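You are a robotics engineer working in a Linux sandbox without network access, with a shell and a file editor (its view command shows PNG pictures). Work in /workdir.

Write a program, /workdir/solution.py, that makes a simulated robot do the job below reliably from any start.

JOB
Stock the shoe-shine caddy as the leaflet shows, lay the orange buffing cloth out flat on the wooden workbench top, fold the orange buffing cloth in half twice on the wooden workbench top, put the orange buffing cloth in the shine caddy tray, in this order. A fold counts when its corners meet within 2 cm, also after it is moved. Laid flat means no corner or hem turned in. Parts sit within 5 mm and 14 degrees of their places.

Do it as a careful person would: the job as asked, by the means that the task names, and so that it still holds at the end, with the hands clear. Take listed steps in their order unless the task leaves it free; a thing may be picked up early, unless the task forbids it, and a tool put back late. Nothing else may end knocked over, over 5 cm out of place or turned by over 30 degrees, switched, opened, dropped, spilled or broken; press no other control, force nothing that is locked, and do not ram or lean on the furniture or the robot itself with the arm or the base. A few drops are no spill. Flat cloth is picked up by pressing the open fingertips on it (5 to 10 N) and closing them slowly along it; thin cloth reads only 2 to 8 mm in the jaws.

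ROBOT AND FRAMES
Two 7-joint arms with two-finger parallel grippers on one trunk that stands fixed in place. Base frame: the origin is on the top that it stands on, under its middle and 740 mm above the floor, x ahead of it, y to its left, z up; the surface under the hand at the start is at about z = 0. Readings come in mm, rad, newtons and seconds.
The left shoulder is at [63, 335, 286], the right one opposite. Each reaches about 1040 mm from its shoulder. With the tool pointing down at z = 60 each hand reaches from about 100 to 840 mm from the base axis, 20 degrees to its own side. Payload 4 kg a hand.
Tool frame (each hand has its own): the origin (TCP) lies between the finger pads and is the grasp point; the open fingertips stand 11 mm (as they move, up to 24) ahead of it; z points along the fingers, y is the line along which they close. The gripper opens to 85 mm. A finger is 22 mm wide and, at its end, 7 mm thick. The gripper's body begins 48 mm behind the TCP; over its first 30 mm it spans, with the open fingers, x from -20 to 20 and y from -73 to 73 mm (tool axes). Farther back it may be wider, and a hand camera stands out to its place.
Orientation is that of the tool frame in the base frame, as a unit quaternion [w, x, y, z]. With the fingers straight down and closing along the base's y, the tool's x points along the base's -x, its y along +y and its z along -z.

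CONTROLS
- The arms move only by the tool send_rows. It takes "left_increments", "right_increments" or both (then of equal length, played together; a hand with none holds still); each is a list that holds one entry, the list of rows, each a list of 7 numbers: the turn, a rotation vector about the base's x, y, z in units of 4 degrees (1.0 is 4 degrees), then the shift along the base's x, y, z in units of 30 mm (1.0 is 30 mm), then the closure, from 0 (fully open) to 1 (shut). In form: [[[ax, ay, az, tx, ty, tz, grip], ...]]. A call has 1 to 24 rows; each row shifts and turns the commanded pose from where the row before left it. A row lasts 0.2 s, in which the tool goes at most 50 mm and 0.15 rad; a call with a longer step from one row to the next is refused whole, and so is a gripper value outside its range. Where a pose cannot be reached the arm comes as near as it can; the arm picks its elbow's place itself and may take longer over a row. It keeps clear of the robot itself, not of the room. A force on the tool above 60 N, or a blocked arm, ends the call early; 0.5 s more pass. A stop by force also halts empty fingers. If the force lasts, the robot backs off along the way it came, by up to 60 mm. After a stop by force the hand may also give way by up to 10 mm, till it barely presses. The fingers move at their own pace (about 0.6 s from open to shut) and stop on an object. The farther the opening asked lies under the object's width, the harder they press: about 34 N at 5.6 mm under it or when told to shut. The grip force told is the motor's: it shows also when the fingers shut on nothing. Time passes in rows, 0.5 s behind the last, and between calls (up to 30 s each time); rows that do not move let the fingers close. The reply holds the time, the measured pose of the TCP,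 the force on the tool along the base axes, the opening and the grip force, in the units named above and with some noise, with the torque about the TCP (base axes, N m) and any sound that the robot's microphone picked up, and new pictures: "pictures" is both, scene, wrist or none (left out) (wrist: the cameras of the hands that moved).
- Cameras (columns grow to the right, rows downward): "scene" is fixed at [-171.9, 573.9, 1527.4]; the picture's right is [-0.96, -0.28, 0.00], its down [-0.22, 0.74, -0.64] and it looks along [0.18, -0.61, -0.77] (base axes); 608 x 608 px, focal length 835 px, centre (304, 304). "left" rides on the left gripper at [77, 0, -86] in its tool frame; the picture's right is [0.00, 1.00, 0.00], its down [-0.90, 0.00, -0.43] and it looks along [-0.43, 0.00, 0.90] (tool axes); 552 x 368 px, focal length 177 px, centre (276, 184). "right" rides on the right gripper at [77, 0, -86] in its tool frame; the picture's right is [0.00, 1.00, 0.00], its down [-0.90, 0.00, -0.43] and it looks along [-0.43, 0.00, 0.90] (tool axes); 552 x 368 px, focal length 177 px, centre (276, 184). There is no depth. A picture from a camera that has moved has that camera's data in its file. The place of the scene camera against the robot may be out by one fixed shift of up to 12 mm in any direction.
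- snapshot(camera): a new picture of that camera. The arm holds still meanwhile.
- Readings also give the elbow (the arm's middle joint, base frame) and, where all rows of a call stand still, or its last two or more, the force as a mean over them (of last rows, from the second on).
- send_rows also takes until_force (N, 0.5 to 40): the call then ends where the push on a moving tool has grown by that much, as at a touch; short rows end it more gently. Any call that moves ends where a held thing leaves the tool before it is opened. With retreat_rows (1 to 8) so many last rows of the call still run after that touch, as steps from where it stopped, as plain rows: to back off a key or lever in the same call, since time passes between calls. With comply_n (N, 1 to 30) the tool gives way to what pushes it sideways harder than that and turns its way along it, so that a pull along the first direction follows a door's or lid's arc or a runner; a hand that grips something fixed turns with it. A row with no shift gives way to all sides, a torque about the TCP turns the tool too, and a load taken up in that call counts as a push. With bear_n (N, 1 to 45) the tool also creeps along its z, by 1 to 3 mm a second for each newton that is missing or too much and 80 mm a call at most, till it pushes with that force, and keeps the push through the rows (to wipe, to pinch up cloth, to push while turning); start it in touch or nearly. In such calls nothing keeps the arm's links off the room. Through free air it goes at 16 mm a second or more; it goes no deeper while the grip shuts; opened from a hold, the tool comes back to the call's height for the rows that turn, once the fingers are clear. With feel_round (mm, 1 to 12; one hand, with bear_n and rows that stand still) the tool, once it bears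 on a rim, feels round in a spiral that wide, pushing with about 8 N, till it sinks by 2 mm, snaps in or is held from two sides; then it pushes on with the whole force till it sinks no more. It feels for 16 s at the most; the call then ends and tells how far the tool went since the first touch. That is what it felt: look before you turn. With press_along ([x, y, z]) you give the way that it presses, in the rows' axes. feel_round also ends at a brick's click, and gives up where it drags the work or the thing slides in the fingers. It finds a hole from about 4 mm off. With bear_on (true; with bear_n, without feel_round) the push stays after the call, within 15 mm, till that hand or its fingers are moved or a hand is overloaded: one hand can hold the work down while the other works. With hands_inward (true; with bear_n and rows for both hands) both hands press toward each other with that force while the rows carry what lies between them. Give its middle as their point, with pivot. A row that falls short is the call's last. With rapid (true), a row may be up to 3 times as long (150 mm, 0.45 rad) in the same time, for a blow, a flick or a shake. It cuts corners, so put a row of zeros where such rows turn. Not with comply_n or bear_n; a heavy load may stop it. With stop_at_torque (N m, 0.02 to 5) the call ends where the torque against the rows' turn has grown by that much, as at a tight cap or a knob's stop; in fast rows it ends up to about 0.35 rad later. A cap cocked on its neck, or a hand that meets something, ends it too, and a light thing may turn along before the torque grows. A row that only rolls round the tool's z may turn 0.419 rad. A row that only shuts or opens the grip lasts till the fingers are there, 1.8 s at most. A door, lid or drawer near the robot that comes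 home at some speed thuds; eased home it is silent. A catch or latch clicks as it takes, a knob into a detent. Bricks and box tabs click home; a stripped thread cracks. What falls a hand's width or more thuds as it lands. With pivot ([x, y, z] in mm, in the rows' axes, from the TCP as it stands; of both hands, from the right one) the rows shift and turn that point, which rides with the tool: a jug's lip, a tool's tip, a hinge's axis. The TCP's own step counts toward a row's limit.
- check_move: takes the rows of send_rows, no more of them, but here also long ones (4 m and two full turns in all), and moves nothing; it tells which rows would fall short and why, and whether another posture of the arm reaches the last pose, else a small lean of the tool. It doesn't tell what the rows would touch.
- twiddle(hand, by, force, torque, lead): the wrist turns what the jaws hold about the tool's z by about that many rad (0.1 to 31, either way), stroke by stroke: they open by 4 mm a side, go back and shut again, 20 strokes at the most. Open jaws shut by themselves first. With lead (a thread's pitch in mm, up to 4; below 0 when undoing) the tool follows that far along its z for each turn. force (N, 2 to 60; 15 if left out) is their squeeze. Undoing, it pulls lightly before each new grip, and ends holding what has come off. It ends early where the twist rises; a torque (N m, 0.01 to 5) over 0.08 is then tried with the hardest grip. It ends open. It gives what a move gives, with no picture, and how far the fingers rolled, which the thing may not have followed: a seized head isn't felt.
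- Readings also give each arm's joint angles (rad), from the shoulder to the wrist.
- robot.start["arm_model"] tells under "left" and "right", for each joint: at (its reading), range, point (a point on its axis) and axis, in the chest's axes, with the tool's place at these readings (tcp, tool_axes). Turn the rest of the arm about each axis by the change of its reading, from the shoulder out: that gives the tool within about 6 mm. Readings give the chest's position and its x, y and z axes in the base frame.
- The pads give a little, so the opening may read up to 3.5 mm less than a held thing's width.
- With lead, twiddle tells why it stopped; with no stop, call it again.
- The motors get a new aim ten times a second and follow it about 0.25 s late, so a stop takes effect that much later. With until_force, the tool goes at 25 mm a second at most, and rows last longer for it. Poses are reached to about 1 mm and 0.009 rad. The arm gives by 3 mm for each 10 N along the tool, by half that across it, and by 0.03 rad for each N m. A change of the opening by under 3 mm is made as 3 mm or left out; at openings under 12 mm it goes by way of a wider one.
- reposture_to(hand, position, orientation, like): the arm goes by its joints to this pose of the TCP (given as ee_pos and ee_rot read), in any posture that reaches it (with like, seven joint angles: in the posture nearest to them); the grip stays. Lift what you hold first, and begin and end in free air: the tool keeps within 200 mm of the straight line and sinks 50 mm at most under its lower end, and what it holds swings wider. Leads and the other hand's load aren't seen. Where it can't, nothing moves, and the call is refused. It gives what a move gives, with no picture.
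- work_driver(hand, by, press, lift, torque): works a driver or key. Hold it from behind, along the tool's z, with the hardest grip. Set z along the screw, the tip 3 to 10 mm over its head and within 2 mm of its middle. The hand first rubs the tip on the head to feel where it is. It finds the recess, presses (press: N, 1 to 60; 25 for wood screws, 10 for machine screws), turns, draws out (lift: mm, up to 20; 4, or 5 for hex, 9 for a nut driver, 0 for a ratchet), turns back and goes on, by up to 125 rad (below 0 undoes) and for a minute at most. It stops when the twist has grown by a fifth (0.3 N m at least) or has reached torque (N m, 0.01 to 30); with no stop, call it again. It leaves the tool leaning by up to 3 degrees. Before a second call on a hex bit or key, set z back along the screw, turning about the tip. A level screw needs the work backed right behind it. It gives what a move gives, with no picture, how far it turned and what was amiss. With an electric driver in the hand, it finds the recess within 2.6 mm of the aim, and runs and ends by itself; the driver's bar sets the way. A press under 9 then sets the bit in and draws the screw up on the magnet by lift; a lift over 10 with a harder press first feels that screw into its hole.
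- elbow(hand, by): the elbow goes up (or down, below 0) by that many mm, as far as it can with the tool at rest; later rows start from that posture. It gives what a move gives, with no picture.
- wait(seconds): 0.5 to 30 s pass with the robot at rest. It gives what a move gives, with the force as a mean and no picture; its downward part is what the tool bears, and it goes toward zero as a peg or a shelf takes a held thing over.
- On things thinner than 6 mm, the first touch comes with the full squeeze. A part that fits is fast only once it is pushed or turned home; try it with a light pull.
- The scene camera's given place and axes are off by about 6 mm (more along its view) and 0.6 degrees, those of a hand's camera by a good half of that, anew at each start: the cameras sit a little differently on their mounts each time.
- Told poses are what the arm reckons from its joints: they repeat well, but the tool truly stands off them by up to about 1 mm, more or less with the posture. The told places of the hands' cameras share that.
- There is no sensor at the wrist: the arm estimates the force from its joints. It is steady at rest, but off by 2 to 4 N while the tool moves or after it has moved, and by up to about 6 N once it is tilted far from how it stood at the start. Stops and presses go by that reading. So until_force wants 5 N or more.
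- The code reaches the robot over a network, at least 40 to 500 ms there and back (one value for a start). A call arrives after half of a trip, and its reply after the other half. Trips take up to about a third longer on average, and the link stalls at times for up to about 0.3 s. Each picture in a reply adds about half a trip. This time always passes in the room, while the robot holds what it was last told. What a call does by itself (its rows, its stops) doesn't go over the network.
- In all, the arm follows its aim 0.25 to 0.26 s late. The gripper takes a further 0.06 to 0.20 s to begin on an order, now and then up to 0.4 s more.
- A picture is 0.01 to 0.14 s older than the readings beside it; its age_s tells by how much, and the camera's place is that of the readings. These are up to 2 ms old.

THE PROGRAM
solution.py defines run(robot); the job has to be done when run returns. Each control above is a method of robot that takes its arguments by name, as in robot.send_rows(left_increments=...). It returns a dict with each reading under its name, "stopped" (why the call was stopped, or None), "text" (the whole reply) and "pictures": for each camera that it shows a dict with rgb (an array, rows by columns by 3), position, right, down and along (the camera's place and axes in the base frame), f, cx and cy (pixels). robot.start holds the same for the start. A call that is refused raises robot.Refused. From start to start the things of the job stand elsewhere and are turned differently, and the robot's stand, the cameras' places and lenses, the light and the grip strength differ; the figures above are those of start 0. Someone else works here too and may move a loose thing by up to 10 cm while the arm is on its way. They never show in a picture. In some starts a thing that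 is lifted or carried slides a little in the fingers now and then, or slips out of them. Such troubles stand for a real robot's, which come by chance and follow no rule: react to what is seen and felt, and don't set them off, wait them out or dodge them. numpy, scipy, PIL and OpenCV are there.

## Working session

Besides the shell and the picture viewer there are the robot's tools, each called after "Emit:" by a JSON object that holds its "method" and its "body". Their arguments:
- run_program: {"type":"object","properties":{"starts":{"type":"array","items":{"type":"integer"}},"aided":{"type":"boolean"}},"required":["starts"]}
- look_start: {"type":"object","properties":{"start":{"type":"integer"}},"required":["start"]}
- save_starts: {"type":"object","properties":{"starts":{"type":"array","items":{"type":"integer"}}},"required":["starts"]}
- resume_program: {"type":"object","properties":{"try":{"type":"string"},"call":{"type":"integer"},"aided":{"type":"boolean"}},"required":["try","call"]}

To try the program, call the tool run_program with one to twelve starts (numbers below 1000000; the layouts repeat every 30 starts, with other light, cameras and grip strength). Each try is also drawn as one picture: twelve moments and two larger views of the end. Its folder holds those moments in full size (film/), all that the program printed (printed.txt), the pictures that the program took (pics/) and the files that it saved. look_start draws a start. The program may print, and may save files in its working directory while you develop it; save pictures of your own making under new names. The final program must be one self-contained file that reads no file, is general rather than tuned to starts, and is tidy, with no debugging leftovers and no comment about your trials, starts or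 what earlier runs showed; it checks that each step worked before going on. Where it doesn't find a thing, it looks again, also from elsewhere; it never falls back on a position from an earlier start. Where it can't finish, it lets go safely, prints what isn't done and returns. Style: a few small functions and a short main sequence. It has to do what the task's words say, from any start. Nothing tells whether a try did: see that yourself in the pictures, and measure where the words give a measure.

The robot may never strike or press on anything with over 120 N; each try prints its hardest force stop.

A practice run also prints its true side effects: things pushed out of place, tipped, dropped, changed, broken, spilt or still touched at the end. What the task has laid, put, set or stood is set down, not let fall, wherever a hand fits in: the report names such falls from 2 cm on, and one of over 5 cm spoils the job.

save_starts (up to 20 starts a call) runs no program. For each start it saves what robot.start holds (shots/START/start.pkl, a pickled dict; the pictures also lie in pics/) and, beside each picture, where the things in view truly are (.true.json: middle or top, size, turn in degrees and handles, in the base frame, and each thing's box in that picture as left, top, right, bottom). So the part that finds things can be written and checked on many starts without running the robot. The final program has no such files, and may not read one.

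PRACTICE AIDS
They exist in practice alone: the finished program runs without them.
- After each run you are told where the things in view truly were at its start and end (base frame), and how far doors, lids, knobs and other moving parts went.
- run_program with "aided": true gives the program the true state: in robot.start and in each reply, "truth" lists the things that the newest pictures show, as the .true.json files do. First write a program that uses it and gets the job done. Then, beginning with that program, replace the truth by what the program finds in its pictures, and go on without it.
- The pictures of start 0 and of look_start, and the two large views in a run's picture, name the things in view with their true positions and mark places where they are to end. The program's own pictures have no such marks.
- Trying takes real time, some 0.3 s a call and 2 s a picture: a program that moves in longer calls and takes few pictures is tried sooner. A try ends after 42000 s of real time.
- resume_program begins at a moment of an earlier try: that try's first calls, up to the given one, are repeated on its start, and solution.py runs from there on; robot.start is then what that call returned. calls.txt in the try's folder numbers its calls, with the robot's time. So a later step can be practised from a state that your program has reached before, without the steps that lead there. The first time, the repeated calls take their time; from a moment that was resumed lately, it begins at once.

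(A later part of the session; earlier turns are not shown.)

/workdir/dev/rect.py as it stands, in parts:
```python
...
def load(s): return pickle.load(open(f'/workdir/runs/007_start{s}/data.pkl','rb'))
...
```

```bash
cd /workdir; sed -n 331,525p dev/p5_cloth.py; cat dev/x_cloth.py
```

```text
    ahead_right, ahead_left, back_left, back_right = np.roll(corners, -k, 0)
    back = FOLD_BIAS * unit(back_left + back_right - ahead_left - ahead_right)
    left, right = (ahead_left + back_left) / 2 + back, (ahead_right + back_right) / 2 + back
    return [Pinch(left, bearing(right - left), 14, 36), Pinch(right, bearing(left - right), 14, 36)]


def spreading_lanes(hands, bench):
    """The lanes in which the whole cloth has room, and in which both hands can then reach a fold line."""
    found = []
    for merit, lane in lanes_on(bench, CLOTH + 6, CLOTH + 6):
        corners = lane.world(CLOTH / 2 * np.array([[0, -1, 0], [0, 1, 0], [-2, 1, 0], [-2, -1, 0]]))
        ease = [ease_of(hands, [fold_line(corners, way)], bench.solids) for way in lane.axes.T[:2]]
        found.append((merit + 0.3 * max(ease) + 0.2 * max(min(ease), 0), Frame(*lane.world([-15, 0, 0])[:2], lane.yaw)))
    return [lane for lane in sorted(found, key=lambda lane: -lane[0])[:24] if lane[0] > -np.inf]


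def nearness(points, others):
    return sum(np.linalg.norm((point - other)[:2]) < 70 for point in points for other in others)


def hem_spreads(hands, bench, lanes, sheet, last):
    """The ways to hang the cloth up by the ends of a whole hem, best by one that was not held last."""
    found = []
    for a, b in sheet.hems():
        along, length = unit(b - a), np.linalg.norm(b - a)
        pinches = [Pinch(corner + 38 * way, bearing(along) + np.pi / 2, 11 if sheet.share > 0.7 else 20, 34, 0, way=way)
                   for corner, way in ((a, along), (b, -along))]
        laying = trailing((LONG if length < CLOTH else SHORT) - 18)
        for carry in carries_to(lanes, hands, pinches, laying, length - 82, bench):
            carry.merit, carry.slack = carry.merit - 60 * nearness((a, b), last), 30
            found.append(carry)
    return found


def tip_spreads(hands, bench, lanes, tips, last):
    """The ways to hang the cloth up by two tips, best by two next corners, that were not the last ones held."""
    def worth(pair):
        span = np.linalg.norm(pair[0][0] - pair[1][0])
        again = nearness([tip[0] for tip in pair], last)
        return pair[0][2] + pair[1][2] + min(span, 270) / 150 - max(span - 320, 0) / 50 - 0.4 * again ** 2

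    found = []
    for pair in sorted(combinations(tips, 2), key=worth, reverse=True)[:5]:
        pinches = [Pinch(point, inward, 24, 44, np.pi / 4, (-0.5, 0.5)) for point, inward, _ in pair]
        span = np.linalg.norm(pinches[0].point - pinches[1].point)
        if span > 120 and worth(pair) > 1.8 and not (found and 100 * worth(pair) + 230 < max(carry.merit for carry in found)):
            for carry in carries_to(lanes, hands, pinches, trailing(280), 250, bench):
                carry.merit, carry.slack, carry.worth = carry.merit + 100 * worth(pair), 295 - min(span, 238), worth(pair)
                carry.widen(min(span, 238) - 250, 3)
                found.append(carry)
    return found


def drags(hands, bench, tips):
    """The ways to lift a heap by one tip and trail it out."""
    path = np.array([[-380, 0, 390], [-350, 0, 350], [-210, 0, 200], [-30, 0, 25], [0, 0, 7]])
    lanes, found = sorted(lanes_on(bench, 400, 200), key=lambda lane: -lane[0])[:16], []
    for point, inward, likeness in sorted(tips, key=lambda tip: -tip[2])[:3]:
        for carry in carries_to(lanes, hands, [Pinch(point, inward, 26, 44, 0, (-0.8, 0.8))], path, 0, bench):
            carry.merit += 100 * likeness + 40 * abs(np.sin(carry.lane.yaw))
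            found.append(carry)
    return found


def tug(hands, bench, a, b):
    """Sets the shut fingertips on the ends of a hem and strokes outward, which draws the pleats between them out."""
    along = unit(b - a)
    for inset in (13, 40):
        spots = [Pinch(corner + inset * np.cross(UP, along), bearing(way), 16, 0, leeway=np.array([1, -1, 2]) * np.pi / 4)
                 for corner, way in ((a, along), (b, -along))]
        carry = get_ready(hands, touches_for(hands, spots, bench.solids))
        if carry:
            pair = list(carry.poses)
            if press_on(carry):
                move({hand: (hand.pos - 13 * heading(spot.inward), hand.rot) for hand, spot in zip(pair, spots)}, step=2.5, bear_n=6)
            shift(pair, UP * 30, step=8)
            move(carry.at(0))
            return True
    return False


def next_carry(hands, bench, lanes, sheet, last, shares):
    """Gets the hands ready for the move that is likeliest to open the cloth further.

    Last holds the places where the cloth was let go, shares how open it was after each of the spreads since the last drag.
    """
    tips = tips_of(sheet.ring)
    if len(last) == 1:  # what trails farthest behind one hand is a corner
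        far = max(tips, key=lambda tip: np.linalg.norm(tip[0] - last[0]))
        tips = [(point, inward, likeness + 0.6 * (point is far[0])) for point, inward, likeness in tips]
    if len(shares) > 2 and max(shares[-2:]) < min(shares[-3] + 0.05, 0.75):  # a fold is pinched along: take the top layer alone
        return get_ready(hands, drags(hands, bench, [(sheet.middle - 26 * heading(k), k, 0) for k in range(3)]))
    squared = sheet.share > 0.74 or len(sheet.hems()) == 2 and len(shares) == 1
    return (squared and get_ready(hands, hem_spreads(hands, bench, lanes, sheet, last))
            or sheet.share > 0.29 and get_ready(hands, tip_spreads(hands, bench, lanes, tips, last))
            or get_ready(hands, drags(hands, bench, tips)))


def flatten(hands, bench, lanes, sheet, last=()):
    """Spreads and smooths the cloth till its outline is that of the whole square."""
    shares, tugs = [], 0
    for _ in range(24):
        note('flat', sheet)
        if sheet.is_whole(8):
            return sheet
        place = sheet.middle
        if tugs and sheet.is_whole(30) and tug(hands, bench, *sheet.side(sheet.lacking.argmax())):
            tugs -= 1
        else:
            shares.append(sheet.share)
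            carry = next_carry(hands, bench, lanes, sheet, last, shares)
            if not carry:
                raise Unfinished('no edge of the cloth is within reach')
            pinch_up(carry)
            note('carry', carry)
            if lay_down(carry, bench.solids, smoothing=True):
                place = carry.lane.world([-CLOTH / 2, 0, 0])
            last = [pos for pos, _ in carry.at(-1).values()]
            shares, tugs = shares if len(last) == 2 else [], 2 if carry.slides.any() else 0
        sheet = find_cloth(hands, bench, place)
    raise Unfinished('the cloth does not lie flat')


def fold_once(hands, bench, sheet):
    """Lifts the cloth by its middle line and lays it doubled. Returns the lane in which it lies."""
    found = []
    for merit, lane in lanes_on(bench, CLOTH / 2, CLOTH + 6):
        ease = ease_of(hands, [cross_line(lane.world([10, 0, 0]), lane.world([-140, 0, 0]))], bench.solids)
        pinches = fold_line(sheet.corners, lane.axes[:, 0])
        span = np.linalg.norm(pinches[0].point - pinches[1].point)
        if ease > -np.inf and abs(wrapped(lane.yaw + np.pi / 2 - bearing(pinches[0].point - pinches[1].point))) < 1:
            found += carries_to([(merit + 0.6 * ease - 4 * abs(span + 28 - FOLD_LINE), lane)], hands, pinches, trailing(134, DRAG1), span, bench)
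    carry = get_ready(hands, found)
    if carry:
        pinch_up(carry)
        note('carry', carry)
        lay_down(carry, bench.solids)
    return carry and carry.lane


def cross_line(crease, hems):
    """The pinches at the two ends of the line across the folded cloth, wide enough to gather both layers."""
    return [Pinch(crease, bearing(hems - crease), 15, 72), Pinch(hems, bearing(crease - hems), 20, 72)]


def reach_of_ends(hand, bench, along):
    """How far the strip's two ends lie from the fingertips, ahead and back along it."""
    ring = cloth_outline(hand.look(), bench)
    if ring is None:
        return 0, 0
    ring = ring - hand.pos - tip_ahead(hand.gap) * hand.rot[:, 2]
    ends = (ring @ along)[abs(ring @ np.cross(UP, along)) < 30]
    return (np.percentile(ends, 85), -np.percentile(ends, 15)) if len(ends) else (0, 0)


def fold_again(hands, bench, sheet, to_crease):
    """Raises a ridge through both layers across the strip's middle, lifts it and lays it. Returns the lane."""
    hand, crease, hems = hands[1], sheet.edge(to_crease), sheet.edge(-to_crease)
    along, middle = unit(crease[1] - crease[0] + hems[0] - hems[1]), 0.45 * crease.mean(0) + 0.55 * hems.mean(0)
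    lanes = [(merit + ease_of([hand], [[Pinch(lane.origin, lane.yaw + np.pi / 2, 0, 56)]], bench.solids), lane)
             for merit, lane in lanes_on(bench, CLOTH / 2 + DRAG2, CLOTH / 2 + 20)]
    carry = get_ready(hands, [carry for side in (1, -1) for carry in carries_to(
        [lane for lane in lanes if lane[0] > -np.inf], [hand], [Pinch(middle, bearing(along) + side * np.pi / 2, 0, 50)],
        trailing(120, DRAG2), 0, bench)])
    if not carry:
        return None
    for tries in range(3):
        pinch_up(carry)
        ahead, back = reach_of_ends(hand, bench, along)
        note('ridge', carry, ahead, back)
        if tries == 2 or (hand.gap > 3.7 and abs(ahead - back) < 7):
            break
        move(carry.at(1, up=7), step=10)
        grip([hand], 40, rows=3)
        carry.gap = 40
        carry.poses[hand][0][1:3] += along * np.clip((ahead - back) / 2, -15, 15)
    hang = np.clip((ahead + back) / 2, 85, 130)
    carry.poses[hand][0][5:] += (trailing(hang, DRAG2) - trailing(120, DRAG2)) @ carry.lane.axes.T
    lay_down(carry, bench.solids)
    return carry.lane


def put_in_tray(hands, bench, sheet, to_crease):
    """Takes the folded cloth by its last crease and draws it over the tray's rim onto the tray's floor."""
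    a, b = sheet.edge(to_crease)
    inward, tray = np.cross(UP, unit(b - a)), bench.caddy.world([0, 36, 0])
    path = np.array([[-255, 0, 188], [-175, 0, 142], [-95, 0, 100], [-45, 0, 52], [0, 0, 30]])
    lanes = [(0, Frame(*(tray + 44 * heading(yaw))[:2], yaw)) for yaw in bench.caddy.yaw + np.array([0, np.pi, -np.pi / 2])]
    found = carries_to(lanes, hands, [Pinch((a + b) / 2 + 42 * inward, bearing(a - b), 0, 52, way=inward)], path, 0, bench)
    carry = get_ready(hands, found)
    if not carry:
        raise Unfinished('the hand cannot take the cloth to the tray')
    pinch_up(carry)
    note('carry', carry)
    return lay_down(carry, bench.solids)

NPIC = [0]; STAGE = ['flat']; CTX = {}
def spread_of(K): return round(max(np.linalg.norm(a - b) for a, b in combinations(K, 2)))
def true_cloth(): c = SPY[0].T['orange buffing cloth']; return c, np.array(c['own_corners'], float)
def peek(tag, point, outward):
    hands, bench = CTX['hands'], CTX['bench']; r = hands[1]; r.opening = OPEN
    pos, rot, room = r.eased(at_height(point + 25 * outward, 55), pointing(bearing(-outward), 0.3), bench.solids)
    if room > 5 and travel(r, (pos, rot), bench.solids):
        v = r.look(); DATA.append(dict(tag=tag, t=SPY[0].t, K=true_cloth()[1], views=[(v.picture, v.pos, v.rot, v.gap)]))
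    move({r: r.eased(at_height(r.pos, HOVER), r.rot, bench.solids)[:2]})
def note(tag, x, *more):
    spy = SPY[0]
    if tag in ('parts', 'close', 'near', 'held', 'down', 'felt') or (tag == 'plan' and not isinstance(x, str)): return note_stock(tag, x, *more)
    if tag == 'plan': CTX['plan'] = x; return
    if isinstance(x, Carry):
        hs = list(x.poses)
        if tag in ('hang', 'laid'):
            if STAGE[0] == 'flat': return
            hs[-1].look(); K = true_cloth()[1]; tip = np.mean([h.pos + 24 * h.rot[:, 2] for h in hs], 0)
            return log('   ', tag, r0((K - tip) @ x.lane.axes), 'gaps', [h.gap for h in hs], spread_of(K))
        log(f'  {tag} {"hem" if x.slides.any() else ""} t{spy.t:.0f}', ''.join(h.side[0] for h in hs), 'lane', r0(x.lane.origin[:2]), r0(np.degrees(x.lane.yaw)), 'm', round(x.merit), 'w', round(x.worth, 1), 'gaps', [h.gap for h in hs], r0(more) or '')
        return
    c, K = true_cloth(); NPIC[0] += 1; pic = spy.last['pictures']['right']; r = CTX['hands'][1]; V = View(pic, r.pos, r.rot, r.gap, r.mount)
    DATA.append(dict(tag=tag, t=spy.t, K=K, ring=x.ring, open=c['lies_open'], views=[(pic, r.pos, r.rot, r.gap)]))
    ctr = x.middle; n = 260; k = 1.9 if x.share > 0.35 or tag == 'flat' else 1.0
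    I, J = np.meshgrid(np.arange(n), np.arange(n)); X = np.stack([ctr[0] + (n / 2 - J) * k, ctr[1] + (n / 2 - I) * k, I * 0 + ctr[2]], -1)
    im = sample(pic['rgb'], V.project(X))[:, :, ::-1].copy(); px = lambda p: (int(round(n / 2 - (p[1] - ctr[1]) / k)), int(round(n / 2 - (p[0] - ctr[0]) / k)))
    for q in K: cv2.circle(im, px(q), 2, (255, 0, 0), -1)
    cv2.putText(im, f'{NPIC[0]}{tag}', (4, 252), 0, .7, (255, 255, 255), 2); cv2.imwrite(f'top_{NPIC[0]:02d}{tag}.png', im)
    t = f'{NPIC[0]} {tag} t{spy.t:.0f} share {x.share:.2f} ' + (f'sides {r0(x.sides)} blunt {x.blunt.max():.0f} rag {x.ragged.max():.0f} ' if x.share > 0.8 or tag != 'flat' else '') + f'| open {c["lies_open"]} top {c["top_z"]:.0f}'
    if tag == 'flat': log(t, r0(np.linalg.norm(K - np.roll(K, -1, 0), axis=1)), r0(K[:, 2]) if x.share > 0.8 else '')
    else: L = more[0].local(K); log(t, r0(L), 'spread', spread_of(K) if tag != 'f1' else sorted(round(np.linalg.norm(a - b)) for a, b in combinations(K, 2))[:2])
def relay(carry, solids):
    """lays twice without letting go: first with the fingers pointing back"""
    hands = list(carry.poses); roll = turn(0.5 * carry.lane.axes[:, 1])
    rolled = [{h: (p + 24 * R[:, 2] - 24 * (roll @ R)[:, 2] + 3 * UP, roll @ R) for h, (p, R) in g.items()} for g in carry.rest(7)]
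    if all(holds_cloth(h) for h in hands) and move(*carry.rest(2)[:4], step=24) and grip(hands, 0, rows=5):
        note('hang', carry)
        if min(h.room(*g[h], 0, solids) for g in rolled for h in hands) > 5 and can_move(carry.at(6), *rolled):
            move(carry.at(6), step=12); move(*rolled, step=18); log('    rolled'); note('laid', carry)
            move(carry.at(-1, 30), step=15); move(carry.at(-1, 150), carry.at(5), step=20); grip(hands, 0, rows=5); note('hang', carry)
        move(carry.at(6), step=12); move(*carry.rest(7), step=18); note('laid', carry)
    let_go(carry, solids, False)
def fold_two_hands(hands, bench, sheet, to_crease):
    pinches = cross_line(sheet.edge(to_crease).mean(0), sheet.edge(-to_crease).mean(0))
    lanes = [(merit + 0.5 * ease_of(hands[1:], [[Pinch(lane.world([-25, 0, 0]), lane.yaw + np.pi / 2, 0, 56)]], bench.solids), lane) for merit, lane in lanes_on(bench, CLOTH / 2 + DRAG2, CLOTH / 2 + 20)]
    carry = get_ready(hands, carries_to([l for l in lanes if l[0] > -np.inf], hands, pinches, trailing(115, DRAG2), np.linalg.norm(pinches[0].point - pinches[1].point), bench))
    if carry: pinch_up(carry); note('carry', carry); relay(carry, bench.solids); return carry.lane
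def fold_one_hand(hands, bench, sheet, to_crease, gap):
    hand, crease, hems = hands[1], sheet.edge(to_crease), sheet.edge(-to_crease)
    along, middle = unit(crease[1] - crease[0] + hems[0] - hems[1]), 0.42 * crease.mean(0) + 0.58 * hems.mean(0)
    lanes = [(merit + ease_of([hand], [[Pinch(lane.world([-25, 0, 0]), lane.yaw + np.pi / 2, 0, 56)]], bench.solids), lane) for merit, lane in lanes_on(bench, CLOTH / 2 + DRAG2, CLOTH / 2 + 20)]
    carry = get_ready(hands, [c for side in (1, -1) for c in carries_to([l for l in lanes if l[0] > -np.inf], hands, [Pinch(middle, bearing(along) + side * np.pi / 2, 0, gap)], trailing(150 - gap / 2, DRAG2), 0, bench)])
    if carry: pinch_up(carry); note('carry', carry); relay(carry, bench.solids); return carry.lane
def tray_look(hands, bench):
    r = hands[1]; T = bench.caddy.world([0, 36, 18]); stand_by(hands[0]); swing(r, *r.eased(T + [30, -30, 300], pointing(2.2), bench.solids)[:2]); r.look()
    note('f3', Sheet(np.concatenate([np.linspace(*bench.caddy.world([[*a, 20], [*b, 20]]), 50) for a, b in (((-99, -63), (99, -63)), ((99, -63), (99, 135)), ((99, 135), (-99, 135)), ((-99, 135), (-99, -63)))])), bench.caddy)
def run(robot):
    global FOLD_BIAS, FOLD_LINE
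    spy = Spy(robot); hands = [Hand(spy, s) for s in ('left', 'right')]; bench = None
    try:
        bench = survey(hands); T = spy.T; CTX.update(hands=hands, bench=bench); seed = int(T['caddy leaflet']['centre'][0] + 3 * T['caddy leaflet']['centre'][1])
        bench.furnish(bench.leaflet, [Part(k, np.array(T[TRUE[k.name]]['centre']) - UP * k.length / 2, UP) for k in KINDS if TRUE[k.name] in T])
        lanes = spreading_lanes(hands, bench); log('lanes', round(spy.t), [(round(m), *r0(l.origin[:2]), r0(np.degrees(l.yaw))) for m, l in lanes[:5]], len(lanes))
        sheet = flatten(hands, bench, lanes, find_cloth(hands, bench, bench.middle))
        for k in range(3):
            STAGE[0] = 'f1'; FOLD_BIAS, FOLD_LINE = (0, 4, 8)[(seed + k) % 3], (SHORT, LONG)[(seed // 3 + k) % 2]; log('fold1 bias', FOLD_BIAS, 'line', FOLD_LINE)
            lane = fold_once(hands, bench, sheet); sheet = find_cloth(hands, bench, lane.world([-70, 0, 0])); note('f1', sheet, lane)
            if k == 2 or spy.t > 720: break
            STAGE[0] = 'flat'; sheet = flatten(hands, bench, lanes, sheet, sheet.edge(lane.axes[:, 0]))
        way = lane.axes[:, 0]; c = sheet.edge(-way)[0]; peek('p1', c, unit(c - sheet.middle))
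        STAGE[0] = 'f2'; lane = seed % 2 and fold_two_hands(hands, bench, sheet, way) or fold_one_hand(hands, bench, sheet, way, 70)
        sheet = find_cloth(hands, bench, lane.world([-60, 0, 0])); note('f2', sheet, lane)
        c = true_cloth()[1].mean(0); peek('p2', c, unit(at_height(c - sheet.middle, 0)))
        put_in_tray(hands, bench, sheet, lane.axes[:, 0]); tray_look(hands, bench)
    except Exception:
        import traceback; log(traceback.format_exc()[-400:])
    if bench: pickle.dump((DATA, hands[1].mount, bench.wood, [*bench.caddy.origin[:2], bench.caddy.yaw]), open('data.pkl', 'wb'))
```

```bash
cd /workdir; for s in 26 24 29; do echo "== $s"; grep -n "slide_leaflet\|#" runs/040_start$s/moves.txt | cut -c1-210 | sed -n 1,14p; done
```

```text
== 26
36:# leaflet 61 seen (427, -253, -93.2) expected (429, -254, -93.5) true [430.0, -253.0, 133.0] -93.0 0
37:36 64.1 travel<slide_leaflet send   r[313.4, -337.5, 400.3] F[1, 0, 0] g64.0 q[-0.0, -0.1, 0.0, 1.7, 0.0, 1.6, -0.0]
39:38 69.2 travel<slide_leaflet send   r[453.1, -507.1, 109.8] F[2, -1, 0] g64.4 q[-0.7, 0.7, -0.1, 1.7, -0.3, 1.0, -0.8]
40:39 69.2 can_move<slide_leaflet chec  
41:40 71.8 slide_leaflet<run send   r[456.1, -456.5, 26.0] F[2, -1, 1] g64.4 q[-0.7, 0.8, -0.1, 1.8, -0.4, 0.8, -0.8]
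42:41 73.9 slide_leaflet<run send {'bear_n': 22}  r[457.3, -456.8, 23.0] F[-1, 0, 21] g64.0 q[-0.7, 0.8, -0.1, 1.8, -0.4, 0.8, -0.8]
43:42 78.5 slide_leaflet<run send {'bear_n': 22}  r[511.0, -768.2, 23.1] F[0, 8, 22] g63.6 q[-0.9, 1.4, -0.0, 0.4, -0.3, 1.7, -0.7]
44:#   ! 79.7 stopped in row 3 (right hand): the held thing left the tool; the commanded pose is now the measured one
45:43 79.7 slide_leaflet<run send  STOP r[508.0, -772.8, 26.1] F[2, -1, 0] g64.8 q[-0.9, 1.4, -0.0, 0.4, -0.2, 1.7, -0.7]
54:# leaflet 90 seen (-154, -632, 90.0) expected (473, -567, -91.1) true [438.0, -551.0, 133.0] -102.0 0
55:52 93.5 travel<slide_leaflet send   r[362.0, -654.7, 400.5] F[1, 0, -1] g64.4 q[-0.8, 0.3, 0.0, 1.2, 0.0, 1.6, 0.8]
57:54 99.7 travel<slide_leaflet send   r[-193.5, -883.7, 110.4] F[1, 0, -1] g64.4 q[-1.9, 1.3, 0.0, 0.3, 0.1, 1.9, 0.4]
58:55 99.7 can_move<slide_leaflet chec  
59:56 102.3 slide_leaflet<run send   r[-193.6, -833.8, 25.5] F[2, 0, -1] g64.4 q[-2.0, 1.2, -0.0, 0.8, 0.2, 1.5, 0.3]
== 24
36:# leaflet 57 seen (468, -172, -47.1) expected (468, -169, -47.1) true [472.0, -170.0, 133.0] -47.0 0
37:36 59.1 travel<slide_leaflet send   r[449.0, -309.5, 399.9] F[1, -1, -1] g64.0 q[0.1, 0.2, 0.1, 1.4, -0.0, 1.6, 0.7]
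39:38 64.3 travel<slide_leaflet send   r[326.7, 39.6, 109.5] F[0, 1, 1] g64.0 q[1.3, 0.7, 0.1, 1.6, 0.3, 1.0, 1.0]
40:39 64.3 can_move<slide_leaflet chec  
41:40 66.7 slide_leaflet<run send   r[360.8, 3.6, 25.7] F[-1, 0, 1] g64.0 q[1.2, 0.8, 0.2, 1.8, 0.4, 0.7, 0.9]
42:41 68.3 slide_leaflet<run send {'bear_n': 22}  r[360.4, 4.8, 22.9] F[-4, -3, 24] g63.6 q[1.2, 0.8, 0.1, 1.8, 0.4, 0.7, 0.9]
43:42 74.2 slide_leaflet<run send {'bear_n': 22}  r[644.9, -238.3, 17.4] F[0, 3, 15] g68.0 q[0.4, 0.9, 0.1, 1.6, 0.6, 0.5, 1.5]
44:43 75.8 slide_leaflet<run send {'bear_n': 22}  r[674.6, -274.6, 10.0] F[-1, 4, 10] g69.6 q[0.3, 0.9, 0.0, 1.5, 0.6, 0.6, 1.6]
45:#   ! 77.0 stopped in row 4 (right hand): the held thing left the tool; the commanded pose is now the measured one
46:44 77.0 slide_leaflet<run send  STOP r[666.3, -269.8, 32.4] F[-1, -1, -1] g64.0 q[0.3, 0.9, 0.0, 1.5, 0.6, 0.7, 1.7]
55:# leaflet 89 seen (214, -786, 135.3) expected (791, -443, -44.9) true [687.0, -469.0, 133.0] -43.0 0
56:53 92.0 travel<slide_leaflet send   r[776.5, -583.9, 400.2] F[-1, 1, -1] g64.4 q[-0.3, 0.6, 0.1, 0.9, 0.1, 1.0, 1.1]
58:55 102.6 travel<slide_leaflet send   r[6.5, -637.4, 108.8] F[-1, 0, -1] g64.4 q[-2.2, 0.3, -0.1, 2.4, -0.9, 0.5, -1.0]
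59:56 102.6 can_move<slide_leaflet chec  
== 29
36:# leaflet 59 seen (516, -209, -59.8) expected (518, -207, -59.4) true [520.0, -208.0, 133.0] -60.0 0
37:36 62.3 travel<slide_leaflet send   r[469.4, -340.1, 399.2] F[-3, 0, 0] g64.1 q[-0.0, 0.2, -0.0, 1.3, 0.0, 1.6, 0.6]
39:38 67.6 travel<slide_leaflet send   r[424.4, 28.2, 108.6] F[-2, -2, 0] g64.1 q[1.1, 0.8, 0.1, 1.4, 0.3, 1.1, 1.0]
40:39 67.6 can_move<slide_leaflet chec  
41:40 70.3 slide_leaflet<run send   r[449.4, -15.0, 26.3] F[-2, -1, 1] g64.1 q[1.0, 0.9, 0.1, 1.5, 0.3, 0.9, 1.0]
42:41 72.5 slide_leaflet<run send {'bear_n': 22}  r[452.0, -13.0, 23.4] F[-2, -3, 20] g63.7 q[1.0, 0.9, 0.1, 1.5, 0.3, 0.9, 1.0]
43:#   ! 76.9 the right wrist leant on something, up to 29 N
44:#   ! 76.9 stopped in row 19 (right hand): the held thing left the tool; the commanded pose is now the measured one
45:42 76.9 slide_leaflet<run send {'bear_n': 22} STOP r[629.0, -214.9, 6.6] F[-4, -2, 5] g70.6 q[0.4, 0.9, 0.1, 1.6, 0.6, 0.6, 1.5]
46:#   ! 78.0 stopped in row 3 (right hand): the held thing left the tool; the commanded pose is now the measured one
47:43 78.0 slide_leaflet<run send  STOP r[626.6, -213.8, 23.5] F[0, -2, 1] g65.9 q[0.4, 0.9, 0.1, 1.6, 0.6, 0.6, 1.5]
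56:# leaflet 92 seen (202, -771, 135.1) expected (793, -445, -45.0) true [629.0, -411.0, 133.0] -48.0 0
57:52 95.2 travel<slide_leaflet send   r[778.9, -585.3, 400.9] F[-1, 0, 0] g64.1 q[-0.3, 0.7, 0.1, 0.8, 0.0, 1.0, 1.1]
59:54 106.0 travel<slide_leaflet send   r[-5.1, -620.4, 109.0] F[-3, -3, 0] g64.1 q[-2.3, 0.3, -0.1, 2.4, -0.9, 0.5, -0.9]
```

View /workdir/runs/040_start29/film.png

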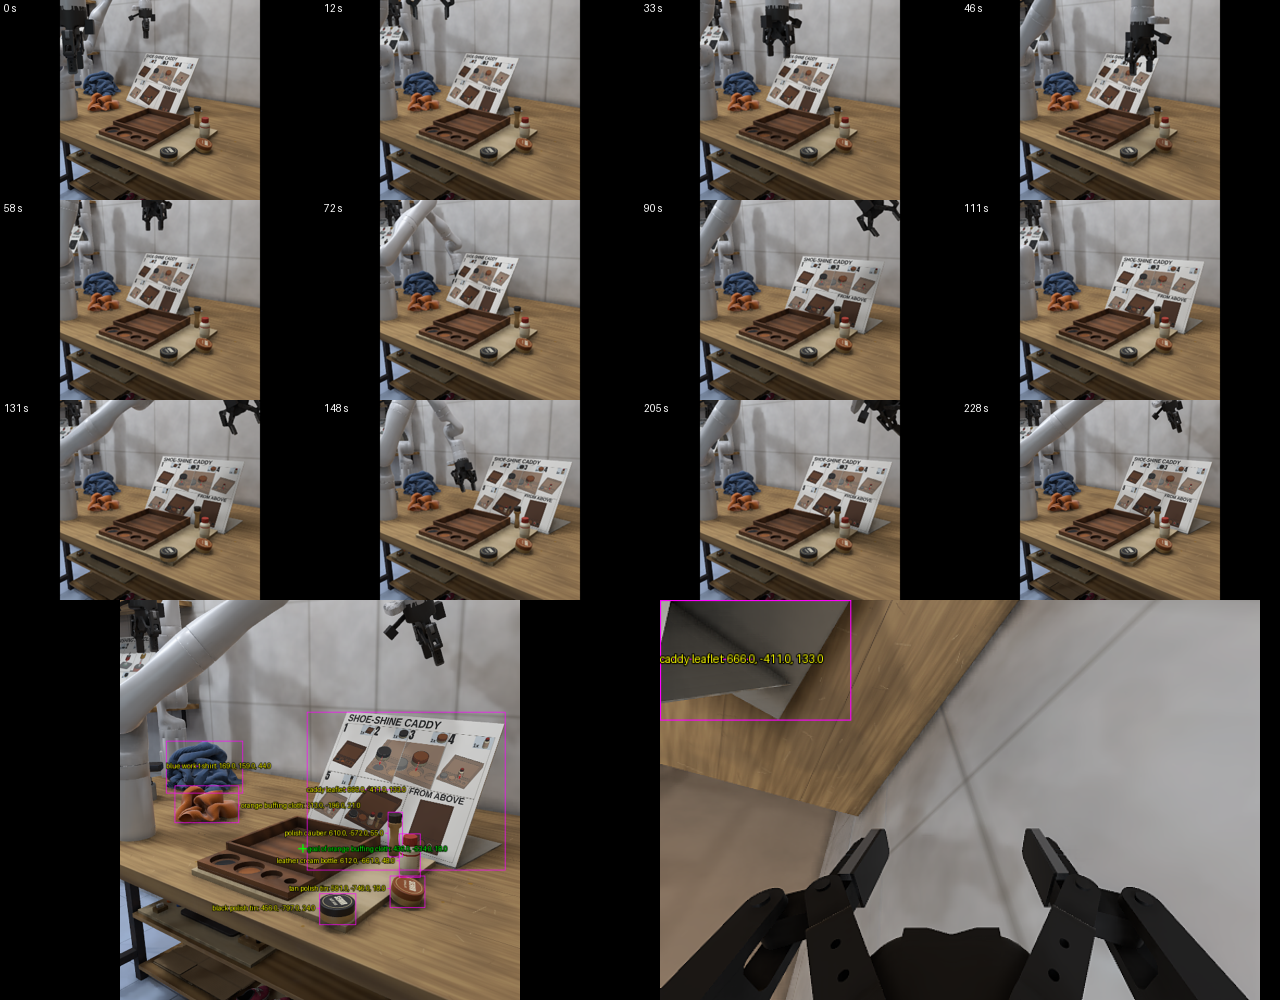

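```bash
cd /workdir; cat dev/grid.py; ls runs | grep 039; python3 dev/grid.py 039 0.6 10 $(ls runs | grep 039 | sed 's/039_start//' | head -8)
```

```text
import sys,glob,cv2,numpy as np
# grid.py RUN scale cols starts...
run,k,cols=sys.argv[1],float(sys.argv[2]),int(sys.argv[3]); rows=[]
for s in sys.argv[4:]:
    ims=[cv2.imread(f) for f in sorted(glob.glob(f'runs/{run}_start{s}/top_*.png'))]
    if not ims: continue
    cv2.putText(ims[0],s,(4,26),0,1,(0,255,0),2)
    for i in range(0,len(ims),cols):
        part=ims[i:i+cols]; part+= [0*ims[0]]*(cols-len(part)); rows.append(np.hstack([np.pad(p,((0,2),(0,2),(0,0))) for p in part]))
cv2.imwrite('view/a.jpg',cv2.resize(np.vstack(rows),None,fx=k,fy=k,interpolation=cv2.INTER_AREA),[1,88])
039_start0
039_start1
039_start14
039_start16
039_start18
039_start19
039_start20
039_start23
039_start26
039_start3
039_start5
039_start8
```

View /workdir/view/a.jpg

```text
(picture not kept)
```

```bash
cd /workdir; grep -h " f1 \| f2 \| f3 " runs/037_*/log.txt runs/039_*/log.txt runs/036_*/log.txt | cut -c1-220; python3 - <<'E'
import json,glob
f=glob.glob('shots/0/pics/*scene.true.json') or glob.glob('shots/*/pics/*scene.true.json')
for t in json.load(open(f[0])) if isinstance(json.load(open(f[0])),list) else json.load(open(f[0])).get('things'):
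    if 'cloth' in t['name']: print(t)
E
```

```text
15 f1 t827 share 0.51 sides [315, 148, 309, 146] blunt 13 rag 10 | open 0.51 top 22 [[-141, -154, 1], [-120, -151, 3], [-124, 159, 3], [-112, 148, 9]] spread [21, 17]
16 f2 t876 share 0.27 sides [165, 152, 159, 149] blunt 17 rag 11 | open 0.26 top 25 [[-138, -64, 1], [-127, -48, 1], [-140, -58, 5], [-126, -37, 10]] spread 31
17 f3 t919 share 0.44 sides [198, 198, 198, 198] blunt 17 rag 0 | open 0.26 top 45 [[45, 98, 19], [58, 99, 19], [62, 82, 24], [49, 94, 28]] spread 24
14 f1 t900 share 0.50 sides [294, 156, 296, 155] blunt 14 rag 10 | open 0.5 top 23 [[-135, -147, 5], [-144, -143, 5], [-139, 143, 1], [-143, 147, 11]] spread [10, 11]
15 f2 t951 share 0.26 sides [153, 157, 149, 158] blunt 11 rag 8 | open 0.26 top 32 [[-116, -69, 7], [-132, -56, 10], [-135, -63, 11], [-121, -73, 32]] spread 30
16 f3 t1003 share 0.44 sides [198, 198, 198, 198] blunt 17 rag 0 | open 0.31 top 62 [[-37, 192, 1], [-41, 176, 2], [36, 58, 19], [61, 97, 19]] spread 154
11 f1 t671 share 0.50 sides [301, 162, 287, 148] blunt 15 rag 12 | open 0.5 top 26 [[-125, -119, 1], [-142, -138, 12], [-132, 158, 6], [-119, 148, 9]] spread [28, 16]
12 f2 t735 share 0.28 sides [152, 176, 180, 157] blunt 41 rag 31 | open 0.28 top 38 [[-72, -104, 3], [-99, -66, 8], [-110, -58, 10], [-127, -80, 12]] spread 60
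13 f3 t785 share 0.44 sides [198, 198, 198, 198] blunt 17 rag 0 | open 0.24 top 53 [[44, 91, 22], [37, 70, 26], [63, 88, 31], [78, 85, 39]] spread 46
10 f1 t660 share 0.52 sides [153, 303, 161, 302] blunt 17 rag 12 | open 0.51 top 19 [[-143, -119, 1], [-151, -138, 1], [-132, 162, 1], [-143, 149, 19]] spread [21, 25]
11 f2 t702 share 0.28 sides [200, 258, 156, 106] blunt 33 rag 33 | open 0.28 top 40 [[-39, -88, 1], [-138, 54, 3], [-151, 109, 4], [-106, 31, 6]] spread 226
12 f3 t753 share 0.44 sides [198, 198, 198, 198] blunt 17 rag 0 | open 0.32 top 77 [[66, 12, 19], [100, 39, 19], [-65, 168, 21], [94, 128, 77]] spread 209
7 f1 t351 share 0.50 sides [318, 143, 309, 147] blunt 19 rag 14 | open 0.5 top 23 [[-134, -155, 1], [-110, -143, 7], [-117, 159, 1], [-120, 159, 2]] spread [28, 3]
8 f2 t413 share 0.26 sides [158, 155, 160, 142] blunt 16 rag 13 | open 0.26 top 27 [[-103, -57, 1], [-110, -60, 1], [-79, -44, 4], [-107, -65, 4]] spread 36
9 f3 t459 share 0.44 sides [198, 198, 198, 198] blunt 17 rag 0 | open 0.24 top 50 [[36, 114, 19], [54, 88, 22], [48, 108, 23], [52, 76, 26]] spread 42
13 f1 t816 share 0.50 sides [295, 156, 295, 160] blunt 7 rag 4 | open 0.51 top 17 [[-147, -140, 5], [-141, 150, 7], [-128, 155, 1], [-141, -135, 2]] spread [8, 16]
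14 f2 t875 share 0.26 sides [153, 149, 163, 157] blunt 17 rag 12 | open 0.27 top 26 [[-105, -71, 1], [-113, -69, 10], [-121, -69, 1], [-113, -61, 2]] spread 17
15 f3 t929 share 0.42 sides [198, 198, 198, 198] blunt 0 rag 0 | open 0.31 top 63 [[-66, -54, 19], [-55, -24, 27], [-170, 66, 2], [-164, 125, 3]] spread 205
{'name': 'orange buffing cloth', 'centre': [165.0, -146.0, 23.0], 'corners': [[213.0, -50.0, 6.0], [194.0, -26.0, 1.0], [72.0, -190.0, 13.0], [218.0, -210.0, 31.0]], 'top_z': 74.0, 'own_corners': [[127.0, -121.0, 1.0], [72.0, -190.0, 13.0], [191.0, -102.0, 31.0], [194.0, -26.0, 1.0]], 'lies_open': 0.22, 'box': [199, 438, 290, 533]}
```

```bash
cd /workdir; grep -n "" runs/039_start1/moves.txt | sed -n '118,160p' | cut -d: -f2- | sed -E 's/ q\[[^]]*\]//g' | cut -c1-170
```

```text
#   carry  t290 rl lane [101, -229] 225 m 562 w 4.6 gaps [2.3, 2.3] 
110 295.6 lay_down<flatten send   l[176.4, 31.9, 329.2] F[-1, 1, 0] g2.3 r[343.1, -143.5, 330.4] F[-1, -2, 1] g2.0
111 297.2 lay_down<flatten send   l[264.4, 101.9, 322.2] F[-2, 1, -1] g2.3 r[432.3, -66.2, 321.7] F[0, 0, -1] g2.0
112 299.1 tauten<lay_down send {'until_force': 7} STOP l[258.2, 107.9, 322.6] F[0, -1, -1] g2.3 r[437.7, -71.2, 322.0] F[-2, 1, 0] g2.3
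113 299.9 lay_down<flatten send   l[258.9, 107.1, 322.0] F[0, -1, -2] g2.3 r[437.2, -70.8, 321.8] F[-2, 2, 0] g2.3
114 301.5 lay_down<flatten send   l[258.7, 107.5, 321.8] F[0, -1, -1] g2.3 r[437.1, -70.7, 322.0] F[-2, 2, 0] g2.3
115 303.3 lay_down<flatten send   l[221.0, 68.8, 289.1] F[1, -1, -1] g2.3 r[399.0, -110.9, 289.0] F[-2, 2, 0] g2.3
116 308.5 lay_down<flatten send   l[10.2, -139.9, 30.4] F[0, 0, -1] g2.3 r[200.0, -322.0, 29.4] F[-4, 1, 0] g2.3
117 309.9 let_go<lay_down send {'bear_n': 6}  l[10.4, -140.1, 26.7] F[2, 1, 7] g2.3 r[199.3, -321.5, 27.0] F[-1, 0, 7] g2.3
118 312.1 let_go<lay_down send {'bear_n': 6}  l[9.6, -139.0, 23.2] F[-2, 2, 5] g44.8 r[197.9, -321.3, 23.4] F[-2, -1, 4] g45.5
119 313.5 let_go<lay_down send   l[10.2, -139.1, 61.9] F[-1, -1, -2] g44.8 r[198.1, -320.6, 62.7] F[-1, -2, 0] g43.9
120 316.0 let_go<lay_down send   l[10.4, -139.9, 308.9] F[-2, 2, 0] g44.5 r[197.8, -320.5, 308.9] F[-1, 1, -1] g43.9
121 320.6 swing<stand_by repo   l[289.5, 270.2, 389.3] F[-2, 1, -2] g44.8
122 326.8 swing<find_cloth repo   r[207.9, -121.5, 440.3] F[0, -1, 0] g43.9
123 326.8 look<find_cloth snap {'camera': 'right'} 
# 5 flat t327 share 0.84 sides [280, 275, 299, 266] blunt 5 rag 4 | open 0.85 top 17 [286, 249, 297, 241] [1, 1, 1, 2]
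124 334.1 swing<stand_by repo   r[289.9, -480.2, 390.5] F[1, -1, 1] g43.9
125 339.1 swing<get_ready repo   l[173.4, 21.8, 333.9] F[0, 0, -1] g44.8
126 342.9 swing<get_ready repo   r[343.1, -123.1, 334.3] F[0, 0, -1] g43.9
127 342.9 can_move<get_ready chec  
128 344.9 press_on<pinch_up send   l[161.0, 33.1, 104.9] F[0, 1, 0] g33.7 r[355.5, -134.7, 104.2] F[-1, 0, 1] g34.0
129 346.3 press_on<pinch_up send   l[160.2, 33.1, 29.2] F[-2, 2, 1] g33.7 r[355.8, -134.9, 28.8] F[-1, -1, 1] g34.0
130 347.7 press_on<pinch_up send {'bear_n': 8}  l[160.5, 33.3, 25.2] F[-3, 2, 8] g34.0 r[355.3, -134.4, 24.9] F[-2, -1, 11] g34.7
131 349.4 pinch_up<flatten send {'bear_n': 8}  l[172.2, 23.0, 26.3] F[-4, 4, 10] g6.5 r[344.9, -123.6, 26.5] F[1, -2, 9] g3.6
132 350.9 pinch_up<flatten send   l[175.0, 21.4, 35.5] F[-1, 2, -1] g3.6 r[340.8, -123.5, 35.5] F[0, -1, 0] g3.6
#   carry hem t351 lr lane [329, 9] 45 m 159 w 0 gaps [3.6, 3.6] 
133 356.3 lay_down<flatten send   l[22.6, -141.9, 342.3] F[-1, 1, -2] g3.6 r[185.1, -296.6, 341.7] F[-1, 0, 0] g3.6
134 357.3 lay_down<flatten send   l[-7.7, -172.9, 339.3] F[-1, 1, -1] g3.6 r[156.2, -331.1, 336.2] F[-1, 0, -1] g3.6
135 359.3 tauten<lay_down send {'until_force': 7}  l[-15.1, -163.5, 340.0] F[2, -3, -2] g3.6 r[166.1, -340.9, 335.3] F[-4, 3, 0] g3.6
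136 360.1 lay_down<flatten send   l[-17.0, -164.7, 338.8] F[1, -1, -2] g3.6 r[165.3, -339.2, 336.5] F[-3, 2, 0] g3.6
137 361.6 lay_down<flatten send   l[-17.1, -164.5, 338.8] F[1, 0, -1] g3.6 r[165.3, -339.2, 336.5] F[-4, 2, 0] g3.6
138 363.4 lay_down<flatten send   l[22.5, -125.2, 305.8] F[1, -2, -1] g3.6 r[198.6, -299.3, 306.6] F[-1, 1, 0] g3.6
139 368.9 lay_down<flatten send   l[243.6, 94.3, 30.5] F[-2, 0, -1] g3.6 r[414.3, -80.7, 29.8] F[-1, 1, -1] g3.6
140 370.2 let_go<lay_down send {'bear_n': 6}  l[243.5, 93.7, 26.6] F[-3, 1, 6] g3.6 r[414.5, -79.6, 27.4] F[0, -2, 7] g3.6
141 372.2 let_go<lay_down send {'bear_n': 6}  l[232.0, 105.3, 25.1] F[-1, 0, 2] g34.0 r[424.7, -89.3, 23.2] F[-3, 2, 6] g35.6
142 373.6 let_go<lay_down send   l[231.5, 106.2, 64.2] F[-2, 1, -1] g34.0 r[425.6, -91.0, 60.0] F[-2, -1, -1] g33.7
143 376.2 let_go<lay_down send   l[231.3, 106.6, 310.0] F[-2, 1, 0] g33.7 r[425.8, -90.5, 309.6] F[-1, 1, -1] g33.7
144 379.4 swing<stand_by repo   l[289.7, 270.1, 390.3] F[1, 1, -2] g33.7
145 382.3 swing<find_cloth repo   r[221.2, -98.0, 439.6] F[-1, 0, 0] g33.7
146 382.3 look<find_cloth snap {'camera': 'right'} 
# 6 flat t382 share 0.80 | open 0.8 top 17 [296, 211, 269, 189] 
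147 387.6 swing<stand_by repo   r[289.4, -480.1, 389.6] F[0, 0, -1] g33.7
148 390.8 swing<get_ready repo   l[252.7, 85.1, 334.3] F[0, 1, -1] g33.7
```

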